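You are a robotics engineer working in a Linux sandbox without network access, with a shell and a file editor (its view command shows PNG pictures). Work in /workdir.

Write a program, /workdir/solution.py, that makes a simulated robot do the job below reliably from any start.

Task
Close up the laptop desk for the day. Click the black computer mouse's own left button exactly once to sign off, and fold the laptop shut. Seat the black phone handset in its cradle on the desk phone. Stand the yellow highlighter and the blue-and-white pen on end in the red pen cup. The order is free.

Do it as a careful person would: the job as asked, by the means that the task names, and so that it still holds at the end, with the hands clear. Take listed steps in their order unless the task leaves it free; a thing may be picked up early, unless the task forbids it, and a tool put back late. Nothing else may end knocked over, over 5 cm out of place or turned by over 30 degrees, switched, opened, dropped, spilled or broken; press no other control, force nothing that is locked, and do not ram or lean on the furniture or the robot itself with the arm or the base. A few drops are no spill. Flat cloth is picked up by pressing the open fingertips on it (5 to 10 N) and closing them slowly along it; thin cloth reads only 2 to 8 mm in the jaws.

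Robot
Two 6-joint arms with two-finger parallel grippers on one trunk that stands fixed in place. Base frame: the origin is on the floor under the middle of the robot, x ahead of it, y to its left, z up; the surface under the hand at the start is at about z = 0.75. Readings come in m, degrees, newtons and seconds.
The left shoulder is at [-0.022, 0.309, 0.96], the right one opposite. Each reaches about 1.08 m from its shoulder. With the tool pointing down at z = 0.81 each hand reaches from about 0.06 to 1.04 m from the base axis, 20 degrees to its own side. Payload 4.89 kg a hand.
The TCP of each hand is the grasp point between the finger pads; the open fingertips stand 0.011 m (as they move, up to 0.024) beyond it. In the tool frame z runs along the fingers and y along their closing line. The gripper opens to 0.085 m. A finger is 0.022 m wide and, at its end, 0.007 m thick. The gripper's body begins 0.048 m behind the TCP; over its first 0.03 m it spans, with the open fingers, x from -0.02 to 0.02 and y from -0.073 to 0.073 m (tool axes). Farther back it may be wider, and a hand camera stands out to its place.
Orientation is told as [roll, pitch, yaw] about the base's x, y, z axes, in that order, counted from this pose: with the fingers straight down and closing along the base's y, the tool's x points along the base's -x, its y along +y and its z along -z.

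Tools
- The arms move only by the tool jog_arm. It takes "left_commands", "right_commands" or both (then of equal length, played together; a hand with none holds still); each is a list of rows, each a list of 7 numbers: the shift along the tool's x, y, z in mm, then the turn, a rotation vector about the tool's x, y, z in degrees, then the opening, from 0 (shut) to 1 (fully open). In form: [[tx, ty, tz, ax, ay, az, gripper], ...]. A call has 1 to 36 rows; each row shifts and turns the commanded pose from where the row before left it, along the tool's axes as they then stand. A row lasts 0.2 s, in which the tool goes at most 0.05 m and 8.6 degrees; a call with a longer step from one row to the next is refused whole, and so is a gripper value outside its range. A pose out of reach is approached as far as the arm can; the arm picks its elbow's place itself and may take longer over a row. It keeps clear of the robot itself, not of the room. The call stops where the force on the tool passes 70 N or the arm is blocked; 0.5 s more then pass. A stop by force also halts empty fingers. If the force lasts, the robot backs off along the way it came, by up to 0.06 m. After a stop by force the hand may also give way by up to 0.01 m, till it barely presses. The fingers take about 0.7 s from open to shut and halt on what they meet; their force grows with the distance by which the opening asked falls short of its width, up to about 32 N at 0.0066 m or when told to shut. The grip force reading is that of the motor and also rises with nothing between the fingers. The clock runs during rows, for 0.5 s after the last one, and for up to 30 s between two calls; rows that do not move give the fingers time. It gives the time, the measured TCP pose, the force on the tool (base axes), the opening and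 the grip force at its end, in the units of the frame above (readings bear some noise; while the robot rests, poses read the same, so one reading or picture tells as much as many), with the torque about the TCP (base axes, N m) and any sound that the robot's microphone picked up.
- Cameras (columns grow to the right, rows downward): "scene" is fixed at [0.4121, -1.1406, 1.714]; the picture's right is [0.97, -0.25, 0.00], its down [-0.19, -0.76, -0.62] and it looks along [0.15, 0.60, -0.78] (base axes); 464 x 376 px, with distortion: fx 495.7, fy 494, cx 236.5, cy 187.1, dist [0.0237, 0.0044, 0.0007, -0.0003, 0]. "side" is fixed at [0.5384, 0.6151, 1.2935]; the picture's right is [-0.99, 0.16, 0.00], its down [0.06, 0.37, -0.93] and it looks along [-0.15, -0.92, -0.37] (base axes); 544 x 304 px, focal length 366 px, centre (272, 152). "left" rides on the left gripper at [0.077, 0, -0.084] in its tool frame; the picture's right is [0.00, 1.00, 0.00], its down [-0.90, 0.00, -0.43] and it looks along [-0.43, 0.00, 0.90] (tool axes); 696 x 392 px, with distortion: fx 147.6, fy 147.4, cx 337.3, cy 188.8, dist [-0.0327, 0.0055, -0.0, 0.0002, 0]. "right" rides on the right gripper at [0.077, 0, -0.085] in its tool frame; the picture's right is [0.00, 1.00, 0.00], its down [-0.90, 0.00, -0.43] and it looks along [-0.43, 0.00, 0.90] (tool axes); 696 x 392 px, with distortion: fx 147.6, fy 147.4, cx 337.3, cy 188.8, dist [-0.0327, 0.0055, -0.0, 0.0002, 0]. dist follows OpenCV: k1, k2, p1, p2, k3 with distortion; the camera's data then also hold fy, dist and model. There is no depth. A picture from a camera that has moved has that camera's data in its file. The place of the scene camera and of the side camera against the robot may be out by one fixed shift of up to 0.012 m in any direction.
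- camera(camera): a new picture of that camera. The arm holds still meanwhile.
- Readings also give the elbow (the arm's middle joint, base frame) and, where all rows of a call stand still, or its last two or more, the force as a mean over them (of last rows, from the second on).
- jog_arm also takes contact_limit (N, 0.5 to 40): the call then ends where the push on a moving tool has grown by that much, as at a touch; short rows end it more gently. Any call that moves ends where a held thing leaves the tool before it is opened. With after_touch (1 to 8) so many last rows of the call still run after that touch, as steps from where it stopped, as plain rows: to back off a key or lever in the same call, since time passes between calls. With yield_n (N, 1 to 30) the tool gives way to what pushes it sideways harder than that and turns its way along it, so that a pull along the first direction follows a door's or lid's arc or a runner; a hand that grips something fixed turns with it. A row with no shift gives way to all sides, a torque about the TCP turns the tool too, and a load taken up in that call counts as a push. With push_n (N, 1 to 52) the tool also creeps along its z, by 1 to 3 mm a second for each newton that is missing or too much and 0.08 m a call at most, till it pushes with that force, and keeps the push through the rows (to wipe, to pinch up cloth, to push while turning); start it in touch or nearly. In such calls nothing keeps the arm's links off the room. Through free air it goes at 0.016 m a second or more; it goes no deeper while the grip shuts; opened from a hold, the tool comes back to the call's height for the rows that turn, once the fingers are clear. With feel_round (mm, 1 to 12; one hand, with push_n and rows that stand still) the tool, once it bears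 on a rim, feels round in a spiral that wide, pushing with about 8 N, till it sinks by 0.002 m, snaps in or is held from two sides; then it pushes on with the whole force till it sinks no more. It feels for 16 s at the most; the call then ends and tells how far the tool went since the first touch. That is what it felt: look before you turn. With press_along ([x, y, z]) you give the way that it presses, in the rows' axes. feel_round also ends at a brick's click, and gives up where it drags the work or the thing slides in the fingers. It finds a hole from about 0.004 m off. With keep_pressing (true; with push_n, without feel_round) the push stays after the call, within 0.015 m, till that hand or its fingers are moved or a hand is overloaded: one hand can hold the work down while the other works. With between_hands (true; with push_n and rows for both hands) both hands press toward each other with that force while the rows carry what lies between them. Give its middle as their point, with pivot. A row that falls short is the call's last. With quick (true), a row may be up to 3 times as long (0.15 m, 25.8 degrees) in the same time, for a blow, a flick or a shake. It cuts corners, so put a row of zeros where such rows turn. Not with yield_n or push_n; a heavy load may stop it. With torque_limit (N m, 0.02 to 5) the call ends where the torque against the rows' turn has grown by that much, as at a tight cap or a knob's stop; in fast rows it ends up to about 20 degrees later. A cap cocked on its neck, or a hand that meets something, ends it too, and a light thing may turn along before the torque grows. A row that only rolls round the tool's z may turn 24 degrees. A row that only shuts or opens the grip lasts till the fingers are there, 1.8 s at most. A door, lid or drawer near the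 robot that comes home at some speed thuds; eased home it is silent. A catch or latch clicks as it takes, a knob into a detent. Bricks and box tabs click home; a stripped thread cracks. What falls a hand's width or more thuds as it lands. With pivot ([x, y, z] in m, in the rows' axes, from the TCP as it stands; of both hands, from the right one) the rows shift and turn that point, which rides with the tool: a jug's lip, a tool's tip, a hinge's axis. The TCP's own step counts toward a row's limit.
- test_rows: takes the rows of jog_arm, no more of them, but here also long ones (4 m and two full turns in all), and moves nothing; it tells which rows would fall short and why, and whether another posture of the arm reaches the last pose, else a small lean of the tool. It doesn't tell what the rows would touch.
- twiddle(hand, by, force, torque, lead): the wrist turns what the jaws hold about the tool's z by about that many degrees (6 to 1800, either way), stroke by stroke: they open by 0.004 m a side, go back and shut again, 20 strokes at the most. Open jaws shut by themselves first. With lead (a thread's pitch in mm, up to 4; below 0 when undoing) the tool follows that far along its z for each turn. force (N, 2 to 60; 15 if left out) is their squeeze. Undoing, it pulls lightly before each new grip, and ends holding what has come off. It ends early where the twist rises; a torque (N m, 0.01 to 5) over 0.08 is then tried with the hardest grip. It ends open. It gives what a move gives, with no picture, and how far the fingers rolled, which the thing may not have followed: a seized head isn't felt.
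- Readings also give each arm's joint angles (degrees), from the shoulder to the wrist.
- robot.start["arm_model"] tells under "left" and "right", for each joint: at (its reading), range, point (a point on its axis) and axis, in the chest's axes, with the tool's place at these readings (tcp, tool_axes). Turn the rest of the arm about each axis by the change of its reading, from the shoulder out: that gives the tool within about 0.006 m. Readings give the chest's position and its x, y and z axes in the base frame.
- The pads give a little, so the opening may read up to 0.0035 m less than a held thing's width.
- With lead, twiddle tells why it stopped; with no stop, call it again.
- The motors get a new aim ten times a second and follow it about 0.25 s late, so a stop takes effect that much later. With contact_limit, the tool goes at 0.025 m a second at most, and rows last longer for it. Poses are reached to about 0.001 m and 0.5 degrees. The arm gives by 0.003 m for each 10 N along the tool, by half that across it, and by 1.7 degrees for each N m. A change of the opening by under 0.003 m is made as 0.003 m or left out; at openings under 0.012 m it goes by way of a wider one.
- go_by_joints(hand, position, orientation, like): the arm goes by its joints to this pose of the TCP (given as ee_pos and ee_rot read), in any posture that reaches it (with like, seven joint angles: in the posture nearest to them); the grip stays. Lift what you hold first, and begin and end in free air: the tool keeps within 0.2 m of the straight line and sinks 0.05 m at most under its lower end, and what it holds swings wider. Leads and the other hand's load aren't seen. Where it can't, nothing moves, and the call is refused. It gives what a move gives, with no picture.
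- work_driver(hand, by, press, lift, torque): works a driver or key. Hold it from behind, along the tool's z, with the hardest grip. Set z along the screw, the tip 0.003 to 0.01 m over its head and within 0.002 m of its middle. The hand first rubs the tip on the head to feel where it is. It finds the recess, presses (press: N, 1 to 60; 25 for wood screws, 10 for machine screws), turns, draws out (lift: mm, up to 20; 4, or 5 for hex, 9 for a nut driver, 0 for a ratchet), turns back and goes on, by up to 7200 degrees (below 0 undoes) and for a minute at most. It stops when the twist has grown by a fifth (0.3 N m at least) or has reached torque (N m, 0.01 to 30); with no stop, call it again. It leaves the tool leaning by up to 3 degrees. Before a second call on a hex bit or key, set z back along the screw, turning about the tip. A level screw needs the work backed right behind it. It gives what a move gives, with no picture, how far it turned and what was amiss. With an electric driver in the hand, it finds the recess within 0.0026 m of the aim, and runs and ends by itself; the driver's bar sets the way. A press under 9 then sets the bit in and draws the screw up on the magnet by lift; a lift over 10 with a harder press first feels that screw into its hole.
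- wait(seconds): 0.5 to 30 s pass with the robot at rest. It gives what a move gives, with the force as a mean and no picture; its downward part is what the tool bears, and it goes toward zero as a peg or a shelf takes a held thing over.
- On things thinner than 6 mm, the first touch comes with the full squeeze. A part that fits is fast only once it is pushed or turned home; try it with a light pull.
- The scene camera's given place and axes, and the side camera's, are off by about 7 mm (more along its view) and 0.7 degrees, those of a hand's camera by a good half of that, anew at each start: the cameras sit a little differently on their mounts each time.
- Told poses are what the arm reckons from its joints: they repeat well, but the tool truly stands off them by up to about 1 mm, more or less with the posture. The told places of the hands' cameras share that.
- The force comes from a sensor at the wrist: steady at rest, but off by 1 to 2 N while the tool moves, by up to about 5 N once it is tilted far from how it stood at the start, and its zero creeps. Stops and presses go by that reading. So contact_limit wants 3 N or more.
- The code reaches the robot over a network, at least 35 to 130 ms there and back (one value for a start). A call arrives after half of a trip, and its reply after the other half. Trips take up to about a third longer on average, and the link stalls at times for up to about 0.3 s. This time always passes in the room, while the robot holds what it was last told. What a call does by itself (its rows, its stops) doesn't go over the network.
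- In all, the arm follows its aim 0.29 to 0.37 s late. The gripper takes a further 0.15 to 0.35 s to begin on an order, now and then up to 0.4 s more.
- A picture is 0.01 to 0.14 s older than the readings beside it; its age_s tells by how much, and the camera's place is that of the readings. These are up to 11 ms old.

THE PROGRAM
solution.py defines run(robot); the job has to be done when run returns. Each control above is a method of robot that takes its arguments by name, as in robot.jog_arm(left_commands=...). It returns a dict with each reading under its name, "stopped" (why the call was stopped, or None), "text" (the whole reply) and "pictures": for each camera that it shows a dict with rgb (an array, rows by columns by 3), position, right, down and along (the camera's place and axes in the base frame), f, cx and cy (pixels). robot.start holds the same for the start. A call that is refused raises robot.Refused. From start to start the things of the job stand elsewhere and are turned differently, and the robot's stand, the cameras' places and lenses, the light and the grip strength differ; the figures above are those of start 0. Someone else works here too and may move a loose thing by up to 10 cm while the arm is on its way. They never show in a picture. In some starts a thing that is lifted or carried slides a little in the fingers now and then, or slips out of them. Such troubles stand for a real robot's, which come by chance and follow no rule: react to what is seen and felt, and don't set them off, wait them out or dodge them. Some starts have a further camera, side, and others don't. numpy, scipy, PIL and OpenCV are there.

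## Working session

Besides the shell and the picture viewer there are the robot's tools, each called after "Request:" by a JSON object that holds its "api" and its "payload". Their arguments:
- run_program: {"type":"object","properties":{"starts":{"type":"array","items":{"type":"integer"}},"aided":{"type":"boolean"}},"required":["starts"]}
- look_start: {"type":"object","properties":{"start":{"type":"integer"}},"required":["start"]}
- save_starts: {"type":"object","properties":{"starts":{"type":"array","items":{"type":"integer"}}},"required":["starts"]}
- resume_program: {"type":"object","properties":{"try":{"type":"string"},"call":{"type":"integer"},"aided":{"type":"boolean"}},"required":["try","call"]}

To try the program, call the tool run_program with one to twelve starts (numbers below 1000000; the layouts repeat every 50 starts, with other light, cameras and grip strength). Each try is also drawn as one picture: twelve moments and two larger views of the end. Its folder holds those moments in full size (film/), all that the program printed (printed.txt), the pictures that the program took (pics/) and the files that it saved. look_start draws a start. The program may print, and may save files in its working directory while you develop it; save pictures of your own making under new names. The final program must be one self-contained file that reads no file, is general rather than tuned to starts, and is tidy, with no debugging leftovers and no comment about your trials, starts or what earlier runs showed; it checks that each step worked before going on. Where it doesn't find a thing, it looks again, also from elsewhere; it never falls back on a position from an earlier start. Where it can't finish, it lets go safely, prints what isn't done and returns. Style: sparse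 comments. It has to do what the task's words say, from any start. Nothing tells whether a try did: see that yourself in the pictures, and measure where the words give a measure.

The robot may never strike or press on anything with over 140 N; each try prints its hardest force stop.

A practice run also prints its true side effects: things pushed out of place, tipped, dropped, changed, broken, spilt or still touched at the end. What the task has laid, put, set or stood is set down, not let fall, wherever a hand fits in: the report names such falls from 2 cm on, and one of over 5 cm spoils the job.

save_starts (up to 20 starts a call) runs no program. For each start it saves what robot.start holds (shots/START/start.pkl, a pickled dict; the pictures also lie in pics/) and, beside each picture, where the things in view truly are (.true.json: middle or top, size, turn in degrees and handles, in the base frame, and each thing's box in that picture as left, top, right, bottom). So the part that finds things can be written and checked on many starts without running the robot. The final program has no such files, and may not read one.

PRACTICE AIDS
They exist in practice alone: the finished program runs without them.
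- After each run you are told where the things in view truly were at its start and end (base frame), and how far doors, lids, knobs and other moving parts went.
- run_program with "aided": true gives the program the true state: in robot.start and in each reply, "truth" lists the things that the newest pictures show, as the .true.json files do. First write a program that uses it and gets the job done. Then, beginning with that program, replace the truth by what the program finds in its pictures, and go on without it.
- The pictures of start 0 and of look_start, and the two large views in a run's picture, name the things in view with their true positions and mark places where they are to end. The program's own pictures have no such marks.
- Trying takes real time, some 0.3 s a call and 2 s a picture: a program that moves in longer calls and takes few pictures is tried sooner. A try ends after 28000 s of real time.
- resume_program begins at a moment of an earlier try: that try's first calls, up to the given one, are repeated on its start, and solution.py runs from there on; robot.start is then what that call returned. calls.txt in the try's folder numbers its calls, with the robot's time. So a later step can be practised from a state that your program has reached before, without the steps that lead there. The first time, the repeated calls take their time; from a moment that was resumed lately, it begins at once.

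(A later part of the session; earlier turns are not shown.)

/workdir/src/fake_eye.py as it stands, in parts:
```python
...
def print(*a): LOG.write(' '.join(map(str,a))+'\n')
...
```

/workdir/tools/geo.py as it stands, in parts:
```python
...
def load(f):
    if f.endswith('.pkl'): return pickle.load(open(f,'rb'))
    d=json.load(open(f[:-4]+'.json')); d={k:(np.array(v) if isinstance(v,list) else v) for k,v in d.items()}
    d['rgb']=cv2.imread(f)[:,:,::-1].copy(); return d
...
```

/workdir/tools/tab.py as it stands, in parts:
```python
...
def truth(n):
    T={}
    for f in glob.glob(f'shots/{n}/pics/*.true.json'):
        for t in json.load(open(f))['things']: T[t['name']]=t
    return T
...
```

```bash
cd /workdir && cat src/job.py; cat src/fake_eye.py
```

```text
# ---------------------------------------------------------------- the job

class Stick:
    """A long thing. Its frame has z along it toward its head and y across its wider side."""

    def __init__(self, name, size, colour=None, mark=0):
        self.name, self.half, self.colour, self.mark = name, np.array(size) / 2, colour, mark

    def box(self, T):
        return Box(T, -self.half, self.half)

    def balls(self, T):
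        return balls(T, self.half, min(self.half[0], 0.007))


HANDSET = Stick("handset", (0.026, 0.046, 0.150))
HIGHLIGHTER = Stick("highlighter", (0.016, 0.024, 0.081), "yellow", 0.052)
PEN = Stick("pen", (0.0095, 0.0095, 0.140), "blue", 0.048)
POCKET_FLOOR, POCKET_RIM = 0.012, 0.042
LID_LENGTH, HINGE = 0.22, np.array([0.109, 0, 0.024])


def furniture(room):
    """What stands round the work, in the frame of the copier's front left foot."""
    desk = room @ placed(0, 0, 0, 50)
    return {
        "copier": [Box(room, (0, -0.39, 0), (0.36, 0, 0.275)), Box(room, (0.003, -0.39, 0), (0.36, -0.007, 0.288)),
                   Box(room, (-0.025, -0.33, 0), (0, -0.06, 0.12)), Box(room, (-0.043, -0.365, 0.2), (0, -0.02, 0.265)),
                   Box(room, (0.012, -0.39, 0.27), (0.35, -0.053, 0.34))],
        "wall": [Box(desk, (0.365, -1, 0), (1, 2, 1)), Box(desk, (0.22, -1, 0.56), (1, 2, 1))],
        "lamp": [Box(desk, (-0.02, 0.09, 0.565), (0.4, 0.165, 0.7))],
        "plant": [Box(desk, (0.23, -0.35, 0), (0.4, -0.15, 0.55))],
        "keyboard": [Box(desk @ placed(-0.037, 0.393, 0, 17), (0, 0, 0), (0.155, 0.45, 0.025))],
        "stapler": [Box(desk @ placed(-0.24, -0.035, 0, 35), (-0.08, -0.02, 0), (0.08, 0.02, 0.06))],
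        "cables": [Box(desk, (0.12, 0.44, 0), (0.34, 0.72, 0.035))]}


def lid_frame(laptop, angle):
    """Origin on the hinge, -x along the lid, z out of its back."""
    return laptop @ pose(turn(Y, angle), HINGE)


def side_grasps(stick, T, tilts, depths):
    """Tool poses, in the frame of a lying stick, that take it near one end with a corner of the pads."""
    for sign, tilt, depth in product((1, -1), tilts, depths):
        along = -sign * T[:3, 2]
        across = np.cross(UP, along)
        width = 2 * abs(across @ T[:3, :3]) @ stick.half
        height = 2 * abs(T[2, :3]) @ stick.half
        if stick is PEN:
            width, height, depth = 2 * stick.half[0], 2 * stick.half[0], depth + (sign < 0) * 0.012
        R = pointing(bearing(along), tilt, 180)
        corner = T[:3, 3] - along * (stick.half[2] - depth) + (0.001 - height / 2) * UP
        yield np.linalg.inv(T) @ pose(R, corner - R @ (-0.011, 0, fingertip(width))), width, sign, tilt, depth


def top_grasp(tilt):
    """The tool pose, in the frame of the standing handset, that takes its upper end by the narrow sides."""
    R = pointing(0, tilt)
    return pose(R, (HANDSET.half[2] - 0.018) * UP - R @ (0, 0, fingertip(0.046) - 0.017))


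def leaning(foot, side, back):
    R = turn(X, -side) @ turn(Y, -back)
    return pose(R, foot + HANDSET.half[2] * R[:, 2])


def on_end(grasp, sign, half, heading, lean, foot):
    """The tool pose that stands a held stick on foot, with its top leaning away from the hand."""
    up = grasp[2, :3] * sign
    flat = Z_TOOL - up * up[2] if abs(up[2]) < 0.999 else -X
    flat = flat / norm(flat)
    R = turn(UP, heading) @ turn(Y, lean) @ np.array([flat, np.cross(up, flat), up])
    return pose(R, foot - R @ apply(np.linalg.inv(grasp), -sign * half[2] * UP))


Z_TOOL = UP


class Job:
    def __init__(self, robot):
        self.robot, self.arm = robot, Arm(robot)
        self.eye = Eye(robot, self.arm)
        self.clicked = False

    # ------------------------------------------------------------ looking

    def park_left_arm(self):
        self.arm.follow(line(self.arm.pose_of("left"), pose(pointing(0), (0.42, 0.48, 1.2)), 0.04), hand="left")

    def survey(self):
        self.arm.move(shifted(self.arm.pose, [0.43, -0.52, 1.12] - self.arm.pose[:3, 3]), 0.04)
        for x, y, z, heading, tilt in SURVEY:
            self.arm.follow(line(self.arm.pose, pose(pointing(heading, tilt), (x, y, z)), 0.04, 8))
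            self.eye.look("survey")
        self.eye.calibrate()
        self.arm.obstacles.update(furniture(self.eye.room()))
        self.note_laptop()
        self.note_phone()
        self.note_mouse()
        self.note_cup()
        for stick in (HANDSET, HIGHLIGHTER, PEN):
            self.note_stick(stick)

    def view(self, target, distance, zenith, headings, tag):
        """Takes a picture of the target from the first of these headings that can be reached."""
        for extra, heading in product((0, 0.04, 0.08), headings):
            R = pointing(heading, zenith - 10)
            camera = target - (distance + extra) * pointing(heading, zenith)[:, 2]
            goal = pose(R, camera - R @ (0.077, 0, -0.084))
            if self.arm.clearance([goal])[0] > 0.02 and self.arm.route(goal) is not None:
                self.arm.travel(goal)
                return self.eye.look(tag)

    def note_laptop(self):
        self.laptop, self.lid_angle = self.eye.laptop()
        self.arm.obstacles["laptop"] = [Box(self.laptop, (-0.11, -0.175, 0), (0.115, 0.175, 0.018))]
        self.arm.obstacles["lid"] = [Box(lid_frame(self.laptop, self.lid_angle), (-LID_LENGTH, -0.175, -0.006),
                                         (0, 0.175, 0.006))]

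    def note_phone(self):
        self.phone = self.eye.phone()
        self.arm.obstacles["cradle"] = [Box(self.phone, (-0.088, -0.03, 0), (0.076, 0.03, POCKET_RIM))]
        self.arm.obstacles["phone"] = [Box(self.phone, (-0.088, -0.14, 0), (0.08, -0.032, 0.055)),
                                       Box(self.phone, (-0.04, -0.14, 0), (0.08, -0.032, 0.075)),
                                       Box(self.phone, (0.01, -0.14, 0), (0.08, -0.032, 0.092))]

    def note_mouse(self):
        self.mouse = self.eye.mouse()
        self.arm.obstacles["mouse"] = [Box(self.mouse, (-0.053, -0.031, 0), (0.053, 0.031, 0.038))]

    def note_cup(self):
        self.cup = self.eye.cup()
        self.arm.obstacles["cup"] = [Cup(self.cup)]

    def note_stick(self, stick):
        T = self.eye.stick(stick)
        self.arm.obstacles[stick.name] = [stick.box(T)]
        return T

    # ------------------------------------------------------------ mouse

    def click_mouse(self):
        arm = self.arm
        yaw = bearing(self.mouse[:3, 0])
        for heading in (yaw - 110, yaw + 110, yaw):
            self.view(apply(self.mouse, (0, 0, 0.02)), 0.19, 20, (heading, heading + 25, heading - 25), "mouse")
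        self.note_mouse()
        hover = shifted(self.mouse @ pose(pointing(0), (0.043, 0.019, 0.031 + fingertip(0))), 0.03 * UP)
        arm.opening = 0
        arm.travel(hover)
        self.eye.look("mouse hover")
        self.note_mouse()
        hover = shifted(self.mouse @ pose(pointing(0), (0.043, 0.019, 0.031 + fingertip(0))), 0.03 * UP)
        arm.travel(hover)
        arm.move(shifted(hover, -0.022 * UP))
        arm.settle(shifted(hover, -0.022 * UP))
        arm.jog([[0, 0, 1.5, 0, 0, 0]] * 12 + [[0, 0, -10, 0, 0, 0]] * 3, contact_limit=4, after_touch=3)
        print("mouse:", arm.reply["stopped"], arm.reply.get("heard"))
        self.clicked = arm.reply.get("heard")
        arm.move(shifted(hover, 0.02 * UP))

    # ------------------------------------------------------------ laptop

    def lid_stroke(self, offset, R):
        tips = np.array(list(product((-0.011, 0.011), (-0.007, 0.007), (fingertip(0),)))) @ R.T
        spots = [(self.lid_angle + 7, 0.245), (self.lid_angle + 7, 0.22)]
        spots += [(a, 0.195) for a in np.linspace(self.lid_angle + 7, 1, int(self.lid_angle / 1.5) + 5)]
        path = []
        for angle, radius in spots:
            lid = lid_frame(self.laptop, angle)
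            behind = 0.006 - ((tips - tips.mean(0)) @ lid[:3, 2]).min()
            path.append(pose(R, apply(lid, (-radius, offset, behind)) - tips.mean(0)))

    def close_laptop(self):
        arm = self.arm
        arm.opening = 0
        yaw = bearing(self.laptop[:3, 0])
        options = []
        for offset, tilt, roll in product(np.arange(-0.12, 0.13, 0.03), (5, 15, 22), (0, 90, -90)):
            path = self.lid_stroke(offset, pointing(yaw, tilt, roll))
            room = arm.path_clearance(path[::3], ignore=("lid", "laptop", "desk"))
            if room > 0.008:
                options.append((min(room, 0.035) - 0.08 * abs(offset) - 0.0001 * abs(roll) - 0.0005 * abs(tilt - 15), path))
        for _, path in sorted(options, key=lambda o: -o[0])[:6]:
            if arm.route(path[0]) is not None:
                break
        else:
            raise Setback("no room to fold the lid")
        arm.travel(path[0])
        arm.move(path[2], contact_limit=8)
        arm.follow(path[2:], contact_limit=30)
        print("lid", arm.reply["stopped"], arm.force)
        touched = arm.feel(-0.012 * UP, 7)
        print("lid", touched, arm.force, arm.pose[:3, 3] - path[-1][:3, 3])
        arm.move(shifted(arm.pose, 0.08 * UP))
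        self.eye.look("laptop shut")
        self.note_laptop()

    # ------------------------------------------------------------ carrying

    def pick(self, stick, T, grasp, width):
        """Takes the stick at T; the hand ends just above where it was."""
        arm = self.arm
        goal = T @ grasp
        standing = abs(T[2, 2]) > 0.7
        arm.opening = min(FULL_WIDTH, width + 0.024)
        arm.travel(shifted(goal, 0.06 * UP))
        self.eye.look(stick.name + " hover")
        now = self.note_stick(stick)
        if norm(now[:3, 3] - T[:3, 3]) > 0.004 or abs(now[:3, 1] @ T[:3, 1]) < 0.995:
            raise Setback("the %s has moved" % stick.name)
        above = 0 if standing else 0.006
        if not arm.move(shifted(goal, above * UP), 0.005, contact_limit=5):
            arm.move(shifted(goal, 0.06 * UP))
            raise Setback("the fingers met something")
        arm.settle(shifted(goal, above * UP))
        if not standing:
            touched = arm.feel(-0.012 * UP, 3)
            print("touch", touched, arm.force, (arm.pose[:3, 3] - goal[:3, 3]).round(4))
            extension = (fingertip(width) - fingertip(arm.opening)) * -goal[2, 2]
            arm.jog([[*(1000 * (extension + 0.0007 + max(arm.force[2], 0) * 0.00025) * goal[2, :3]), 0, 0, 0]])
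        self.eye.look(stick.name + " open")
        arm.grip(0)
        print("grip", arm.width, arm.reply["right_finger_force"], arm.force, (arm.pose[:3, 3] - goal[:3, 3]).round(4))
        self.eye.look(stick.name + " shut")
        grasp = np.linalg.inv(T) @ arm.pose
        held = arm.move(shifted(arm.pose, 0.06 * UP))
        self.eye.look(stick.name + " lifted")
        if not held or abs(arm.width - width + 0.0015) > 0.004:
            raise Setback("lost the %s: %s %s" % (stick.name, arm.reply["stopped"], arm.width))
        del arm.obstacles[stick.name]
        arm.load = stick.balls(np.linalg.inv(grasp))
        return grasp

    def release(self, width, away):
        arm = self.arm
        arm.grip(min(FULL_WIDTH, width))
        arm.load = arm.load[:0]
        arm.move(shifted(arm.pose, away), 0.01)

    # ------------------------------------------------------------ handset

    def cradle_way(self, grasp):
        """The best score, entry pose and seat pose; the handset may lean a little to keep the wrist off the copier."""
        ways = list(product((0, 2, 4, 6), (0, 2), (0, 0.005, 0.01), (0, 3, 6)))
        entries, seats = [], []
        for side, back, drop, more in ways:
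            foot = POCKET_FLOOR + drop + 0.0003 * side
            offset = np.tan(np.radians((back, -side, 0))) * (POCKET_RIM - foot) / 2
            seats.append(self.phone @ leaning(offset + foot * UP, side, back) @ grasp)
            entries.append(self.phone @ leaning((POCKET_RIM + 0.009) * UP, side, back + more) @ grasp)
        rooms = self.arm.clearance(entries + seats, 0.062, np.zeros((0, 4)), ("handset",)).reshape(2, -1).min(0)
        scores = np.minimum(rooms, 0.022) - np.array(ways) @ (0.001, 0.001, 0.6, 0.0005)
        best = np.argmax(np.where(rooms > 0.004, scores, -1))
        return scores[best] if rooms[best] > 0.004 else -1, entries[best], seats[best], (ways[best], rooms[best].round(4))

    def seat_handset(self):
        arm = self.arm
        arm.opening = FULL_WIDTH
        self.view(apply(self.phone, (0, -0.05, 0.05)), 0.27, 40, [bearing(self.phone[:3, 0]) + d for d in (0, -15, 15)], "phone")
        self.note_phone()
        T = self.note_stick(HANDSET)
        for heading in (-140, -60, 30):
            self.view(T[:3, 3], 0.26, 25, (heading, heading + 25, heading - 25), "handset")
        T = self.note_stick(HANDSET)
        options, width = [], 0.046
        for tilt in range(0, 29, 4):
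            grasp = top_grasp(tilt)
            score, entry, seat, info = self.cradle_way(grasp)
            for flip in (0, 180):
                H = T @ pose(turn(UP, flip))
                room = arm.path_clearance(line(H @ grasp, shifted(H @ grasp, 0.06 * UP)), opening=width + 0.024, ignore=("handset",))
                swing = abs(np.diff(solve_joints(np.array([H @ grasp, seat]), arm.base)[0], axis=0)).max()
                if room > 0.008 and score > -1:
                    options.append((score + 0.5 * min(room, 0.025) - 0.00002 * swing, H, grasp, entry, (tilt, info, room)))
        for _, H, grasp, entry, info in sorted(options, key=lambda o: -o[0]):
            load = HANDSET.balls(np.linalg.inv(grasp))
            if arm.route(shifted(entry, -0.05 * self.phone[:3, 0] + 0.006 * UP), shifted(H @ grasp, 0.06 * UP), opening=width, load=load, ignore=("handset",)) is not None:
                break
        else:
            raise Setback("no grasp leads to the cradle")
        print("handset", info)
        grasp = self.pick(HANDSET, H, grasp, width)
        _, entry, seat, info = self.cradle_way(grasp)
        arm.travel(shifted(entry, 0.006 * UP - 0.05 * self.phone[:3, 0]))
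        self.eye.look("cradle before")
        arm.move(entry)
        arm.settle(entry)
        self.eye.look("cradle over")
        touched = not arm.move(seat, 0.0015, contact_limit=4) or arm.feel(-0.003 * UP, 4)
        print("seat", touched, arm.force, (arm.pose[:3, 3] - seat[:3, 3]).round(4), arm.reply["stopped"])
        self.eye.look("cradle in")
        if arm.pose[2, 3] > seat[2, 3] + 0.015:
            raise Setback("not in the pocket")
        arm.jog([[*(1000 * max(arm.force[2] - 1, 0) * 0.00025 * seat[2, :3]), 0, 0, 0]])
        self.release(width + 0.016, 0.03 * UP - 0.03 * self.phone[:3, 0])
        arm.obstacles["handset"] = [HANDSET.box(self.phone @ pose(p=(POCKET_FLOOR + 0.075) * UP))]
        self.eye.look("cradle after")

    # ------------------------------------------------------------ pens

    def cup_places(self, stick, grasp, width, sign, headings, others):
        """Scores and tool poses at which the held stick is let go in the cup."""
        arm = self.arm
        lean = 14
        load = stick.balls(np.linalg.inv(grasp))
        drops = np.array([0, 0.003, 0.006, 0.009, 0.012, 0.03, 0.06])
        places = []
        for heading, out in product(headings, (0.004, 0.010)):
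            foot = np.r_[self.cup[:2], Cup.FLOOR + stick.half[0] * np.sin(np.radians(lean))] + out * level(heading)
            places.append((heading, on_end(grasp, sign, stick.half, heading, lean, foot)))
        poses = [shifted(T, d * UP) for _, T in places for d in drops]
        ignore = ("cup", "desk", "pen", "highlighter")
        rooms = arm.clearance(poses, width + 0.008, load, ignore, [Cup(self.cup, True)] + others).reshape(len(places), -1)
        wide = arm.clearance(poses, width + 0.008, load[:0], ("cup", "pen", "highlighter")).reshape(len(places), -1).min(1)
        for (heading, T), room, far in zip(places, rooms, wide):
            fits = np.nonzero(np.minimum.accumulate(room[::-1])[::-1][:5] > 0.002)[0]
            if len(fits) and far > 0.012:
                drop = drops[fits[0]]
                yield min(far, 0.03) - 1.5 * drop + 2 * min(room[fits[0]:].min(), 0.006), shifted(T, drop * UP), drop, heading

    def stand_in_cup(self, stick):
        arm = self.arm
        arm.opening = FULL_WIDTH
        self.view(np.r_[self.cup[:2], Cup.RIM], 0.2, 0, (-150, 150, -90, 90, 0), "cup")
        self.note_cup()
        T = self.note_stick(stick)
        self.view(T[:3, 3], 0.22, 10, (0, 45, -45, 90, -90), stick.name)
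        T = self.note_stick(stick)
        others = self.in_cup
        options = []
        tilts, depths = ((40, 50, 60), (0.014,)) if stick is HIGHLIGHTER else ((20, 30, 40), (0.022,))
        for grasp, width, sign, tilt, depth in side_grasps(stick, T, tilts, depths):
            goal = T @ grasp
            room = arm.path_clearance(line(goal, shifted(goal, 0.06 * UP)), opening=width + 0.024, ignore=(stick.name, "desk"))
            places = list(self.cup_places(stick, grasp, width, sign, range(0, 360, 20), others)) if room > 0.006 else []
            if places:
                swing = abs(solve_joints(np.array([p[1] for p in places]), arm.base)[0] - solve_joints(goal[None], arm.base)[0]).max(1)
                options += [(p[0] + min(room, 0.025) + 0.008 * sign - 0.0001 * s, grasp, width, sign, p, tilt) for p, s in zip(places, swing)]
        for score, grasp, width, sign, (_, place, drop, heading), tilt in sorted(options, key=lambda o: -o[0])[:12]:
            load = stick.balls(np.linalg.inv(grasp))
            if arm.route(shifted(place, (0.125 - drop) * UP), shifted(T @ grasp, 0.06 * UP), opening=width, load=load, ignore=(stick.name,)) is not None:
                break
        else:
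            raise Setback("no grasp leads to the cup")
        print(stick.name, "tilt", tilt, "sign", sign, "drop", drop, "heading", heading, len(options))
        self.pick(stick, T, grasp, width)
        arm.travel(shifted(place, (0.125 - drop) * UP))
        self.eye.look("cup over")
        before = self.cup
        self.note_cup()
        place = shifted(place, np.r_[(self.cup - before)[:2], 0])
        arm.move(shifted(place, (0.125 - drop) * UP))
        touched = not arm.move(shifted(place, 0.015 * UP), 0.005, contact_limit=3) or arm.feel(-(0.015 + (0 if drop else 0.002)) * UP, 3)
        print("cup", touched, arm.force, (arm.pose[:3, 3] - place[:3, 3]).round(4), arm.reply["stopped"])
        self.eye.look("cup in")
        self.in_cup = others + [stick.box(place @ np.linalg.inv(grasp))]
        self.release(width + 0.008, 0.05 * UP - 0.02 * place[:3, 2])
        arm.obstacles[stick.name] = self.in_cup[-1:]
        self.eye.look("cup after")

    def run(self):
        self.in_cup = []
        self.park_left_arm()
        self.survey()
        for step in (self.click_mouse, self.close_laptop, self.seat_handset,
                     lambda: self.stand_in_cup(HIGHLIGHTER), lambda: self.stand_in_cup(PEN)):
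            for _ in range(4):
                try:
                    step()
                    break
                except Setback as trouble:
                    print("SETBACK", trouble)
                    self.eye.look("setback")
                    self.arm.load = self.arm.load[:0]
                    self.arm.grip(0.06)
                    self.eye.look("setback open")
                    self.arm.move(shifted(self.arm.pose, 0.06 * UP))
                    self.eye.look("setback up")
        self.arm.opening = FULL_WIDTH
        self.view(np.r_[self.cup[:2], Cup.RIM], 0.24, 0, (-150, 150, -90, 90, 0), "cup end")


SURVEY = ((0.45, -0.56, 1.04, 0, 0), (0.55, -0.52, 1.04, -15, 35), (0.52, -0.46, 1.04, -85, 25),
          (0.44, -0.28, 1.04, -140, 25), (0.46, -0.12, 1.04, 0, 0), (0.48, -0.3, 1.04, 70, 25))


def run(robot):
    Job(robot).run()


import pickle
LOG=open('log.txt','a',buffering=1)
def print(*a): LOG.write(' '.join(map(str,a))+'\n')
class Eye:
    def __init__(s, robot, arm):
        s.robot, s.arm, s.T, s.n = robot, arm, {}, 0
        s.take(robot.start)
        for k in ('jog_arm', 'camera'):
            s.wrap(k)
    def wrap(s, k):
        f = getattr(s.robot, k)
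        def g(**a):
            r = f(**a); s.take(r)
            if r['stopped'] and ('contact_limit' not in a or 'left the' in r['stopped']): print('  STOP', r['stopped'][:70], r.get('right_ee_pos'), r.get('time'))
            if r.get('heard'): print('  HEARD', r['heard'], r.get('time'))
            return r
        setattr(s.robot, k, g)
    def take(s, r):
        for t in r.get('truth') or []:
            o = s.T.get(t['name']); c = lambda t: np.array(t.get('centre', t.get('top')))
            if o is not None and norm(c(o) - c(t)) > 0.004 and t['name'] != 'laptop lid' and not len(s.arm.load) and s.arm.opening > 0 and 'cap' not in t['name']:
                print('  moved', t['name'], c(o), '->', c(t), o.get('yaw'), t.get('yaw'), t.get('tilt'), 'tcp', r.get('right_ee_pos'), r.get('time'))
            s.T[t['name']] = t
    def look(s, tag):
        r = s.robot.camera(camera='right'); p = dict(r['pictures']['right'])
        p.update(pose=s.arm.pose, width=s.arm.width, truth=dict(s.T), tag=tag); p.pop('rgb'); s.n += 1
        pickle.dump(p, open('%02d_%s.pkl' % (s.n, tag.replace(' ', '_')), 'wb'))
        print('look', s.n, tag)
        return p
    def calibrate(s): pass
    def room(s): return s.phone() @ placed(-0.185, -0.141, 0, 0)
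    def phone(s): t = s.T['phone cradle']; return placed(*t['top'][:2], DESK, t['yaw'] + 90)
    def laptop(s): t = s.T['laptop lid']; return placed(t['pivot'][0] - 0.109, t['centre'][1], DESK, 0), t['now']
    def mouse(s):
        l, r = (np.array(s.T['computer mouse %s key' % k]['centre']) for k in ('left', 'right'))
        t = s.T.get('computer mouse'); yaw = t['yaw'] + 90 if t else 30
        c = t['centre'] if t else (l + r) / 2 - 0.0258 * level(yaw)
        return placed(c[0], c[1], 0.753, yaw)
    def cup(s): return np.array(s.T['pen cup']['centre'])
    def stick(s, k):
        t = s.T[{'handset': 'phone handset'}.get(k.name, k.name)]
        if k is HANDSET:
            if t['tilt'] > 10: raise Setback('handset lies %s' % t)
            return placed(*t['centre'], t['yaw'] + 90)
        head = level(t['yaw'] + 180) if k is HIGHLIGHTER else level(t['yaw'] - 90)
        return pose(np.c_[UP, np.cross(head, UP), head], np.array(t['centre']) - head * (0.004 if k is HIGHLIGHTER else 0))
```

```bash
cd /workdir && cat tools/mock.py tools/mockrun.py tools/runs.py tools/vt.py tools/vtest.py tools/tab.py tools/mont.py; ls runs; ls runs/009_start3 | head -80
```

```text
"""kinematic stand-in for the robot: checks planning offline"""
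import sys,pickle,time,numpy as np; sys.path.insert(0,'tools')
from tab import truth
from scipy.spatial.transform import Rotation as Rot
R0=np.diag([-1.,1,-1])
def full(n):
    T,Z=truth(n),truth(0); d=np.subtract(T['phone cradle']['top'],Z['phone cradle']['top'])
    for k,t in Z.items():
        if k not in T: T[k]={a:(list(np.add(b,d)) if a in('centre','pivot') else b) for a,b in t.items()}
    return T
class Mock:
    def __init__(s,n):
        s.start=pickle.load(open(f'/workdir/shots/{n}/start.pkl','rb')); s.start['truth']=list(full(n).values()); s.start['text']=''; s.r=dict(s.start); s.r.pop('truth'); s.rows=0
    def camera(s,camera): return dict(stopped=None,pictures={camera:dict(rgb=0)})
    def jog_arm(s,**k):
        r=dict(s.r)
        for h in('left','right'):
            rows=k.get(h+'_commands')
            if not rows: continue
            p=np.array(r[h+'_ee_pos']); R=Rot.from_euler('xyz',r[h+'_ee_rot'],degrees=True).as_matrix()@R0
            for w in rows:
                assert np.linalg.norm(w[:3])<=50 and np.linalg.norm(w[3:6])<=8.6,w
                p=p+R@w[:3]/1000; R=R@Rot.from_rotvec(w[3:6],degrees=True).as_matrix(); s.rows+=1
            r[h+'_ee_pos']=list(p); r[h+'_ee_rot']=list(Rot.from_matrix(R@R0).as_euler('xyz',degrees=True))
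            g=rows[-1][6]*.085
            if h=='right':
                if g>0: r['right_width']=g
                elif len(rows)==1 and not any(rows[0]): r['right_width']=r['right_width']-.0245
        if k.get('contact_limit')==30:
            r['truth']=[dict(t,now=0) for t in s.start['truth'] if t['name']=='laptop lid']
        s.r=r; return r
import sys,os,time; sys.path.insert(0,'tools'); sys.path.insert(0,'.')
from mock import *; import solution as S
ms=[Mock(int(n)) for n in sys.argv[1:]]
os.makedirs('/tmp/w',exist_ok=True); os.chdir('/tmp/w')
for n,m in zip(sys.argv[1:],ms):
    t=time.time(); print('== start',n); S.run(m); print('rows',m.rows,'cpu',time.time()-t)
import sys,glob,pickle,os,json,numpy as np
sys.path.insert(0,'/workdir/tools')
from geo import load
def looks(run):
    """the looks of a run, with rgb"""
    if not os.path.isdir(run): run=glob.glob(f'/workdir/runs/{run}')[0]
    pk=sorted(glob.glob(run+'/[0-9]*_*.pkl'),key=lambda f:int(os.path.basename(f).split('_')[0])); pn=sorted(glob.glob(run+'/pics/*_right.png'))[1:]
    out=[]
    for a,b in zip(pk,pn):
        p=pickle.load(open(a,'rb')); p['rgb']=load(b)['rgb']; p['file']=b; out.append(p)
    return out
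"""test helpers: builds the module from src and loads runs as Views"""
import sys,types,time,warnings; sys.path.insert(0,'/workdir/tools')
from runs import *; from mont import mont
import cv2
src=''.join(open(f'/workdir/src/{n}.py').read() for n in('core','view','vision') if os.path.exists(f'/workdir/src/{n}.py'))
open('/tmp/vmod.py','w').write(src); sys.path.insert(0,'/tmp'); from vmod import *; import vmod
np.set_printoptions(precision=1,suppress=True,linewidth=200)
RUNS=sorted(glob.glob('/workdir/runs/00[89]_*'))
def mount_of(run,L):
    f='/workdir/v/mount_'+os.path.basename(run)+'.npy'
    if not os.path.exists(f): np.save(f,find_mount([View(p,p['pose'],p['width'],np.eye(4)) for p in L if p['tag']=='survey']))
    return np.load(f)
def views(run,tags=None):
    L=looks(run); M=mount_of(run,L); out=[]
    for p in L:
        if tags is None or p['tag'] in tags:
            v=View(p,p['pose'],p['width'],M); v.p=p; v.tag=p['tag']; v.truth=p['truth']; out.append(v)
    return out
def six(M): return np.r_[M[:3,3]*1000,Rotation.from_matrix(M[:3,:3]).as_rotvec(degrees=True)*10]
def show(v,gamma=.6): return (255*(v.p['rgb'][:,:,::-1]/255.)**gamma).astype(np.uint8)
def zoom(v,X,half=50,s=4,pts=(),gamma=.6,gain=1):
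    c=v.project(np.array(X)).astype(int)-half; im=cv2.warpAffine(v.p['rgb'][:,:,::-1],np.array([[s,0,(.5-c[0])*s-.5],[0,s,(.5-c[1])*s-.5]],float),(2*half*s,2*half*s),flags=cv2.INTER_CUBIC)
    im=(255*np.clip(im/255.*gain,0,1)**gamma).astype(np.uint8)
    for P,col in pts:
        for q in (v.project(np.array(P).reshape(-1,3))-c+.5)*s: cv2.circle(im,tuple(q.astype(int)),1,col,-1)
    return im
def true_pose(T,name):
    """thing frames on the desk as the vision models have them"""
    if name=='cup': return placed(*T['pen cup']['centre'][:2],DESK,0)
    if name=='mouse': t=T['computer mouse']; return placed(*t['centre'][:2],DESK,t['yaw']+90)
    if name=='mat': t=T['mouse mat']; return placed(*t['centre'][:2],DESK,t['yaw']+90)
    if name=='laptop': t=T['laptop lid']; return placed(t['pivot'][0]-.109,t['centre'][1],DESK,0)
    if name=='phone': t=T['phone cradle']; return placed(*t['top'][:2],DESK,t['yaw']+90)
    if name=='handset': t=T['phone handset']; return placed(*t['centre'][:2],DESK,t['yaw']+90)
    if name=='highlighter': t=T[name]; return placed(*(np.array(t['centre'])-.004*level(t['yaw']+180))[:2],DESK,t['yaw']+180)
    if name=='pen': t=T[name]; return placed(*t['centre'][:2],DESK,t['yaw']-90)
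def err(T,G,sym=360):
    D=np.linalg.inv(G)@T; return np.r_[D[:2,3]*1000,(bearing(D[:3,0])+sym/2)%sym-sym/2]
def overlay(v,parts,T,half=50,s=4,**k):
    pts=[(contour(apply(T,p),v.project,60)[0],(0,255,0)) for p,_ in parts]
    return zoom(v,apply(T,np.vstack([p for p,_ in parts]).mean(0)),half,s,pts,**k)
import sys; sys.path.insert(0,'/workdir/tools')
from vt import *
rng=np.random.default_rng(0)
J={'cup':(CUP_LOOK,[0],1,.004),'mouse':(MOUSE_LOOK[:1],range(-90,90,10),180,.0025),'phone':(PHONE_LOOK,range(-90,91,5),360,.004),'handset':(HANDSET_LOOK,range(0,180,20),180,.004),'highlighter':(HIGHLIGHTER_LOOK,range(0,360,12),360,.004),'pen':(PEN_LOOK,range(0,360,5),360,.004),'laptop':(LAPTOP_LOOK,range(-30,31,3),360,.004)}
name=sys.argv[1]; parts,yaws,sym,step=J[name]; out={r:'' for r in RUNS}
for run in RUNS:
  for tag in sys.argv[2:]:
    V=views(run,(tag,))[:{'survey':6,'handset':3,'mouse':3}.get(tag,1)]
    if not V: continue
    tr=true_pose(V[-1].truth,name); t=time.time()
    if name=='mouse': split_at_mat(V,fit(V,[(MAT,'dark')],true_pose(V[-1].truth,'mat')))
    c=tr[:2,3]+rng.uniform(-.05,.05,2); G=Grid(c-.16,c+.16,step) if tag!='survey' or name=='mouse' else Grid((0.2,-1.0),(1.05,0.2),step)
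    C=search(V,parts,G,list(yaws),12)
    C2=[fit(V,parts,T,reaches=(4,2)) for T in C]; S=np.array([support(V,parts,T) for T in C2])
    good=np.array([norm(err(T,tr,sym)[:2])<15 for T in C2]); T=fit(V,parts,C2[S.argmax()])
    out[run]+=' | r%s %.2f/%5.2f %-18s'%(good.argmax() if good.any() else '-',support(V,parts,T),S[~good].max(initial=-1),err(T,tr,sym))
  print(run[-7:],out[run],'%.1fs'%(time.time()-t))
import json,pickle,glob,os,sys
import numpy as np
def truth(n):
    T={}
    for f in glob.glob(f'shots/{n}/pics/*.true.json'):
        for t in json.load(open(f))['things']: T[t['name']]=t
    return T
if __name__=='__main__':
    ns=sorted(int(x) for x in os.listdir('shots'))
    names=set()
    for n in ns: names|=set(truth(n))
    print(names)
    for nm in ['computer mouse','computer mouse left key','phone handset','phone cradle','laptop lid','highlighter','pen','pen cup','task lamp head','laser copier power key']:
        print('==',nm)
        for n in ns:
            t=truth(n).get(nm)
            if t is None: print(n,None); continue
            print(n,{k:v for k,v in t.items() if k not in('name','box','moves')})
    for n in ns:
        s=pickle.load(open(f'shots/{n}/start.pkl','rb'))
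        print(n,s['left_ee_pos'],s['right_ee_pos'],s['left_ee_rot'],s['right_ee_rot'],s['chest position'],{k:(v['rgb'].shape[:2],v['f'],list(map(float,v['position']))) for k,v in s['pictures'].items() if k!='left'})
import sys,cv2,numpy as np
def mont(files,out,cols=2,scale=1.0,gamma=1.0):
    ims=[cv2.imread(f) if isinstance(f,str) else f for f in files]
    ims=[cv2.resize(i,None,fx=scale,fy=scale,interpolation=cv2.INTER_CUBIC) for i in ims]
    if gamma!=1: ims=[(255*(i/255.)**gamma).astype(np.uint8) for i in ims]
    h=max(i.shape[0] for i in ims); w=max(i.shape[1] for i in ims)
    rows=(len(ims)+cols-1)//cols
    M=np.zeros((rows*h,cols*w,3),np.uint8)
    for k,i in enumerate(ims):
        M[k//cols*h:k//cols*h+i.shape[0],k%cols*w:k%cols*w+i.shape[1]]=i
    cv2.imwrite(out,M)
if __name__=='__main__':
    mont(sys.argv[5:],sys.argv[1],int(sys.argv[2]),float(sys.argv[3]),float(sys.argv[4]))
003_start0
004_start0
005_start0
006_start0
007_start0
008_start0
008_start1
008_start2
009_start11
009_start12
009_start13
009_start3
009_start4
009_start5
009_start6
009_start7
009_start8
009_start9
01_survey.pkl
02_survey.pkl
03_survey.pkl
04_survey.pkl
05_survey.pkl
06_survey.pkl
07_mouse.pkl
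08_mouse.pkl
09_mouse.pkl
10_mouse_hover.pkl
11_laptop_shut.pkl
12_phone.pkl
13_handset.pkl
14_handset.pkl
15_handset.pkl
16_handset_hover.pkl
17_handset_open.pkl
18_handset_shut.pkl
19_handset_lifted.pkl
20_setback.pkl
21_setback_open.pkl
22_setback_up.pkl
23_phone.pkl
24_handset.pkl
25_handset.pkl
26_handset.pkl
27_handset_hover.pkl
28_handset_open.pkl
29_handset_shut.pkl
30_handset_lifted.pkl
31_cradle_before.pkl
32_cradle_over.pkl
33_cradle_in.pkl
34_cradle_after.pkl
35_cup.pkl
36_highlighter.pkl
37_highlighter_hover.pkl
38_highlighter_open.pkl
39_highlighter_shut.pkl
40_highlighter_lifted.pkl
41_cup_over.pkl
42_cup_in.pkl
43_cup_after.pkl
44_cup.pkl
45_pen.pkl
46_pen_hover.pkl
47_pen_open.pkl
48_pen_shut.pkl
49_pen_lifted.pkl
50_setback.pkl
51_setback_open.pkl
52_setback_up.pkl
53_cup.pkl
54_pen.pkl
55_pen_hover.pkl
56_pen_open.pkl
57_pen_shut.pkl
58_pen_lifted.pkl
59_cup_over.pkl
60_cup_in.pkl
61_cup_after.pkl
62_cup_end.pkl
calls.txt
film
film.png
log.txt
pics
printed.txt
solution.py
```

View /workdir/start0/pics/000_scene.png

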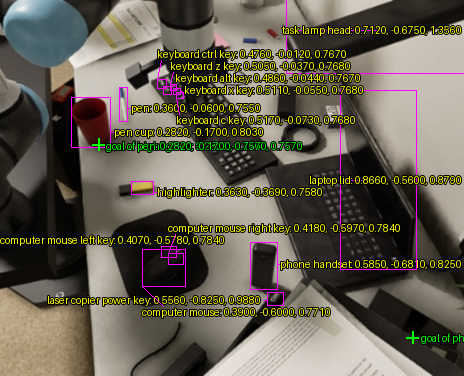

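View /workdir/start0/pics/000_right.png

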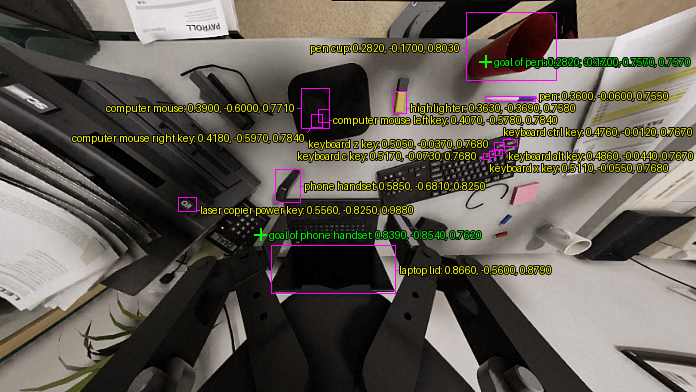

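```bash
cd /workdir && python3 tools/mont.py v/m.png 2 1.0 0.7 $(ls runs/009_start3/pics/*_right.png | sed -n 2,7p) && python3 - <<'E'
import sys; sys.path.insert(0,'tools')
from tab import *
for n in range(40):
    T=truth(n); c=np.array(T['phone cradle']['top'][:2])-(.839,-.854) if 'phone cradle' in T else None
    f=lambda k:(np.round(np.array(T[k]['centre'][:2])-c,3).tolist(),T[k].get('yaw')) if k in T else None
    s=pickle.load(open(f'shots/{n}/start.pkl','rb'))
    print(n,c.round(3),'hs',f('phone handset'),'cup',f('pen cup')[0] if f('pen cup') else None,'R',np.round(s['right_ee_pos'],2),np.round(s['right_ee_rot']),'L',np.round(s['left_ee_pos'],2))
E
cat runs/009_start6/log.txt | grep -v '^look'
```

```text
0 [0. 0.] hs ([0.585, -0.681], -25.0) cup [0.282, -0.17] R [ 0.49 -0.54  1.13] [-0. -0. -0.] L [ 0.47 -0.05  1.16]
1 [0.05 0.  ] hs ([0.59, -0.671], 102.0) cup [0.287, -0.273] R [ 0.34 -0.51  1.15] [-0. -0.  0.] L [ 0.39 -0.05  1.21]
2 [0.   0.05] hs ([0.587, -0.555], -2.0) cup [0.275, -0.251] R [ 0.51 -0.58  1.18] [-0. -0.  0.] L [ 0.47 -0.01  1.16]
3 [0.    0.051] hs ([0.518, -0.65], 131.0) cup [0.362, -0.229] R [ 0.41 -0.54  1.18] [ 0.  0. -0.] L [ 0.39 -0.    1.22]
4 [0.    0.051] hs ([0.526, -0.498], -127.0) cup [0.343, -0.272] R [ 0.39 -0.46  1.14] [0. 0. 0.] L [ 0.39 -0.04  1.21]
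5 [0.    0.051] hs ([0.46, -0.721], 94.0) cup [0.276, -0.112] R [ 0.48 -0.51  1.12] [-0.  0.  0.] L [ 0.47 -0.04  1.14]
6 [0.    0.001] hs ([0.641, -0.579], -86.0) cup [0.368, -0.227] R [ 0.4  -0.47  1.22] [0. 0. 0.] L [ 0.38 -0.08  1.12]
7 [0.05 0.  ] hs ([0.451, -0.731], 56.0) cup [0.275, -0.228] R [ 0.43 -0.46  1.21] [ 0.  0. -0.] L [ 0.39 -0.04  1.22]
8 [0.05  0.001] hs ([0.595, -0.571], -21.0) cup [0.297, -0.286] R [ 0.4  -0.48  1.18] [-0. -0.  0.] L [ 0.38 -0.07  1.13]
9 [0.    0.051] hs ([0.555, -0.651], -53.0) cup [0.27, -0.222] R [ 0.31 -0.78  1.13] [-0.  0.  0.] L [ 0.39 -0.04  1.19]
10 [0. 0.] hs ([0.531, -0.555], -133.0) cup [0.271, -0.279] R [ 0.51 -0.56  1.16] [ 0. -0. -0.] L [ 0.38 -0.06  1.22]
11 [0.    0.001] hs ([0.535, -0.637], -159.0) cup [0.263, -0.067] R [ 0.32 -0.79  1.17] [0. 0. 0.] L [ 0.38 -0.07  1.13]
12 [0.05 0.  ] hs ([0.527, -0.748], -171.0) cup [0.358, -0.223] R [ 0.33 -0.45  1.21] [-0.  0.  0.] L [ 0.47 -0.05  1.13]
13 [0.    0.051] hs ([0.584, -0.591], -3.0) cup [0.337, -0.211] R [ 0.47 -0.5   1.11] [0. 0. 0.] L [ 0.38 -0.07  1.2 ]
14 [0.    0.051] hs ([0.619, -0.741], -16.0) cup [0.296, -0.253] R [ 0.5  -0.52  1.19] [0. 0. 0.] L [ 0.39 -0.02  1.21]
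15 [0.   0.05] hs ([0.573, -0.528], 41.0) cup [0.335, -0.237] R [ 0.44 -0.55  1.16] [ 0. -0. -0.] L [ 0.47 -0.02  1.14]
16 [0.    0.051] hs ([0.62, -0.741], 92.0) cup [0.291, -0.268] R [ 0.51 -0.58  1.14] [-0.  0. -0.] L [ 0.47 -0.03  1.16]
17 [0.05  0.001] hs ([0.549, -0.56], 5.0) cup [0.273, -0.22] R [ 0.41 -0.46  1.22] [-0.  0.  0.] L [ 0.38 -0.06  1.16]
18 [0. 0.] hs ([0.581, -0.626], 76.0) cup [0.375, -0.212] R [ 0.45 -0.51  1.17] [-0. -0.  0.] L [ 0.39 -0.04  1.2 ]
19 [0. 0.] hs ([0.602, -0.603], 164.0) cup [0.317, -0.268] R [ 0.37 -0.5   1.17] [-0. -0.  0.] L [ 0.38 -0.06  1.15]
20 [0.05  0.001] hs ([0.529, -0.618], -63.0) cup [0.281, -0.175] R [ 0.4  -0.49  1.21] [ 0.  0. -0.] L [ 0.47 -0.05  1.17]
21 [0. 0.] hs ([0.603, -0.733], -20.0) cup [0.324, -0.27] R [ 0.5  -0.55  1.14] [ 0. -0.  0.] L [ 0.47 -0.03  1.14]
22 [0.05  0.001] hs ([0.608, -0.702], 2.0) cup [0.279, -0.082] R [ 0.46 -0.49  1.19] [0. 0. 0.] L [ 0.47 -0.02  1.15]
23 [0.05  0.001] hs ([0.609, -0.636], -105.0) cup [0.372, -0.237] R [ 0.35 -0.44  1.14] [0. 0. 0.] L [ 0.39 -0.04  1.19]
24 [0.   0.05] hs ([0.533, -0.668], 162.0) cup [0.339, -0.254] R [ 0.34 -0.49  1.21] [-0. -0.  0.] L [ 0.47 -0.06  1.16]
25 [0.05  0.001] hs ([0.603, -0.581], 149.0) cup [0.301, -0.231] R [ 0.39 -0.49  1.14] [0. 0. 0.] L [ 0.38 -0.05  1.2 ]
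26 [0.    0.051] hs ([0.54, -0.599], -34.0) cup [0.31, -0.253] R [ 0.39 -0.49  1.15] [0. 0. 0.] L [ 0.47 -0.05  1.12]
27 [0.    0.051] hs ([0.553, -0.578], 75.0) cup [0.304, -0.256] R [ 0.42 -0.48  1.22] [0. 0. 0.] L [ 0.47 -0.02  1.14]
28 [0.   0.05] hs ([0.567, -0.555], 110.0) cup [0.265, -0.25] R [ 0.47 -0.57  1.13] [ 0. -0. -0.] L [ 0.47 -0.02  1.16]
29 [0.    0.051] hs ([0.453, -0.737], -77.0) cup [0.353, -0.249] R [ 0.45 -0.63  1.12] [ 0. -0.  0.] L [ 0.38 -0.06  1.19]
30 [0.   0.05] hs ([0.629, -0.737], -177.0) cup [0.375, -0.198] R [ 0.52 -0.59  1.19] [-0.  0.  0.] L [ 0.47 -0.02  1.15]
31 [0. 0.] hs ([0.636, -0.541], -161.0) cup [0.273, -0.241] R [ 0.32 -0.46  1.21] [-0.  0.  0.] L [ 0.47 -0.02  1.14]
32 [0.    0.001] hs ([0.608, -0.66], 121.0) cup [0.304, -0.252] R [ 0.31 -0.78  1.16] [-0. -0.  0.] L [ 0.47 -0.01  1.16]
33 [0.    0.051] hs ([0.562, -0.578], 21.0) cup [0.265, -0.12] R [ 0.35 -0.44  1.14] [0. 0. 0.] L [ 0.39 -0.01  1.18]
34 [0.    0.051] hs ([0.579, -0.545], 54.0) cup [0.345, -0.211] R [ 0.4  -0.45  1.14] [0. 0. 0.] L [ 0.38 -0.06  1.14]
35 [0.    0.001] hs ([0.543, -0.523], -92.0) cup [0.363, -0.213] R [ 0.41 -0.49  1.12] [0. 0. 0.] L [ 0.38 -0.07  1.18]
36 [0.1   0.001] hs ([0.549, -0.729], 57.0) cup [0.318, -0.295] R [ 0.41 -0.54  1.17] [0. 0. 0.] L [ 0.47 -0.02  1.16]
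37 [0.05 0.  ] hs ([0.623, -0.582], 121.0) cup [0.366, -0.247] R [ 0.45 -0.58  1.21] [-0. -0.  0.] L [ 0.39 -0.01  1.21]
38 [0. 0.] hs ([0.55, -0.642], 107.0) cup [0.306, -0.221] R [ 0.43 -0.45  1.18] [ 0.  0. -0.] L [ 0.38 -0.07  1.13]
39 [0.05  0.001] hs ([0.541, -0.555], -79.0) cup [0.35, -0.287] R [ 0.42 -0.54  1.13] [0. 0. 0.] L [ 0.47 -0.03  1.15]
  HEARD click 46.7
mouse: None click
lid None [-3.  -4.6 15.6]
lid False [-6.1 -3.7 20.3] [-0.00073033 -0.0012     -0.00467125]
handset (4, ((4, 0, 0, 0), np.float64(0.0233)), np.float64(0.0798912457190147))
grip 0.046 34.9 [0.  0.2 0.6] [-0.0002  0.0002  0.0001]
  STOP stopped in row 4 (right hand): the held thing left the tool; the comma [0.6256, -0.5809, 0.9473] 98.2
SETBACK lost the handset: stopped in row 4 (right hand): the held thing left the tool; the commanded pose is now the measured one 0.0172
handset (4, ((4, 0, 0, 0), np.float64(0.0233)), np.float64(0.07784078946194471))
grip 0.046 34.4 [-0.4 -0.1  1.1] [ 0.     -0.0006 -0.0002]
seat True [-0.4 -0.3  1.1] [-0.0007 -0.0015  0.0006] stopped in row 26 (right hand): the force on the tool changed by as much as was asked; the commanded pose now lies on the row's line, as far along as the tool got
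highlighter tilt 60 sign 1 drop 0.0 heading 320 28
touch True [-1.5  1.7 -0.3] [-0.0006  0.0005 -0.0019]
grip 0.024 34.9 [-0.6  1.8 -1. ] [-0.0005  0.0003  0.0003]
  HEARD thud 164.2
SETBACK lost the highlighter: None 0.0184
highlighter tilt 60 sign -1 drop 0.0 heading 320 28
touch True [-0.7  0.6  0.9] [-0.0004 -0.0001 -0.0019]
grip 0.024 34.6 [-0.8  0.4 -0.2] [-0.0004 -0.0002  0.0004]
cup True [ 0.3 -0.2  2.6] [ 0.0004 -0.      0.005 ] stopped in row 13 (right hand): the force on the tool changed by as much as was asked; the commanded pose now lies on the row's line, as far along as the tool got
pen tilt 40 sign 1 drop 0.006 heading 120 11
touch True [-1.1 -1.8  2.2] [ 0.0008  0.0006 -0.0014]
grip 0.0104 34.3 [-0.4 -1.2  1.1] [0.0009 0.0005 0.0005]
cup False [ 0.   2.6 -0.5] [-0.0003  0.0004 -0.0001] None
```

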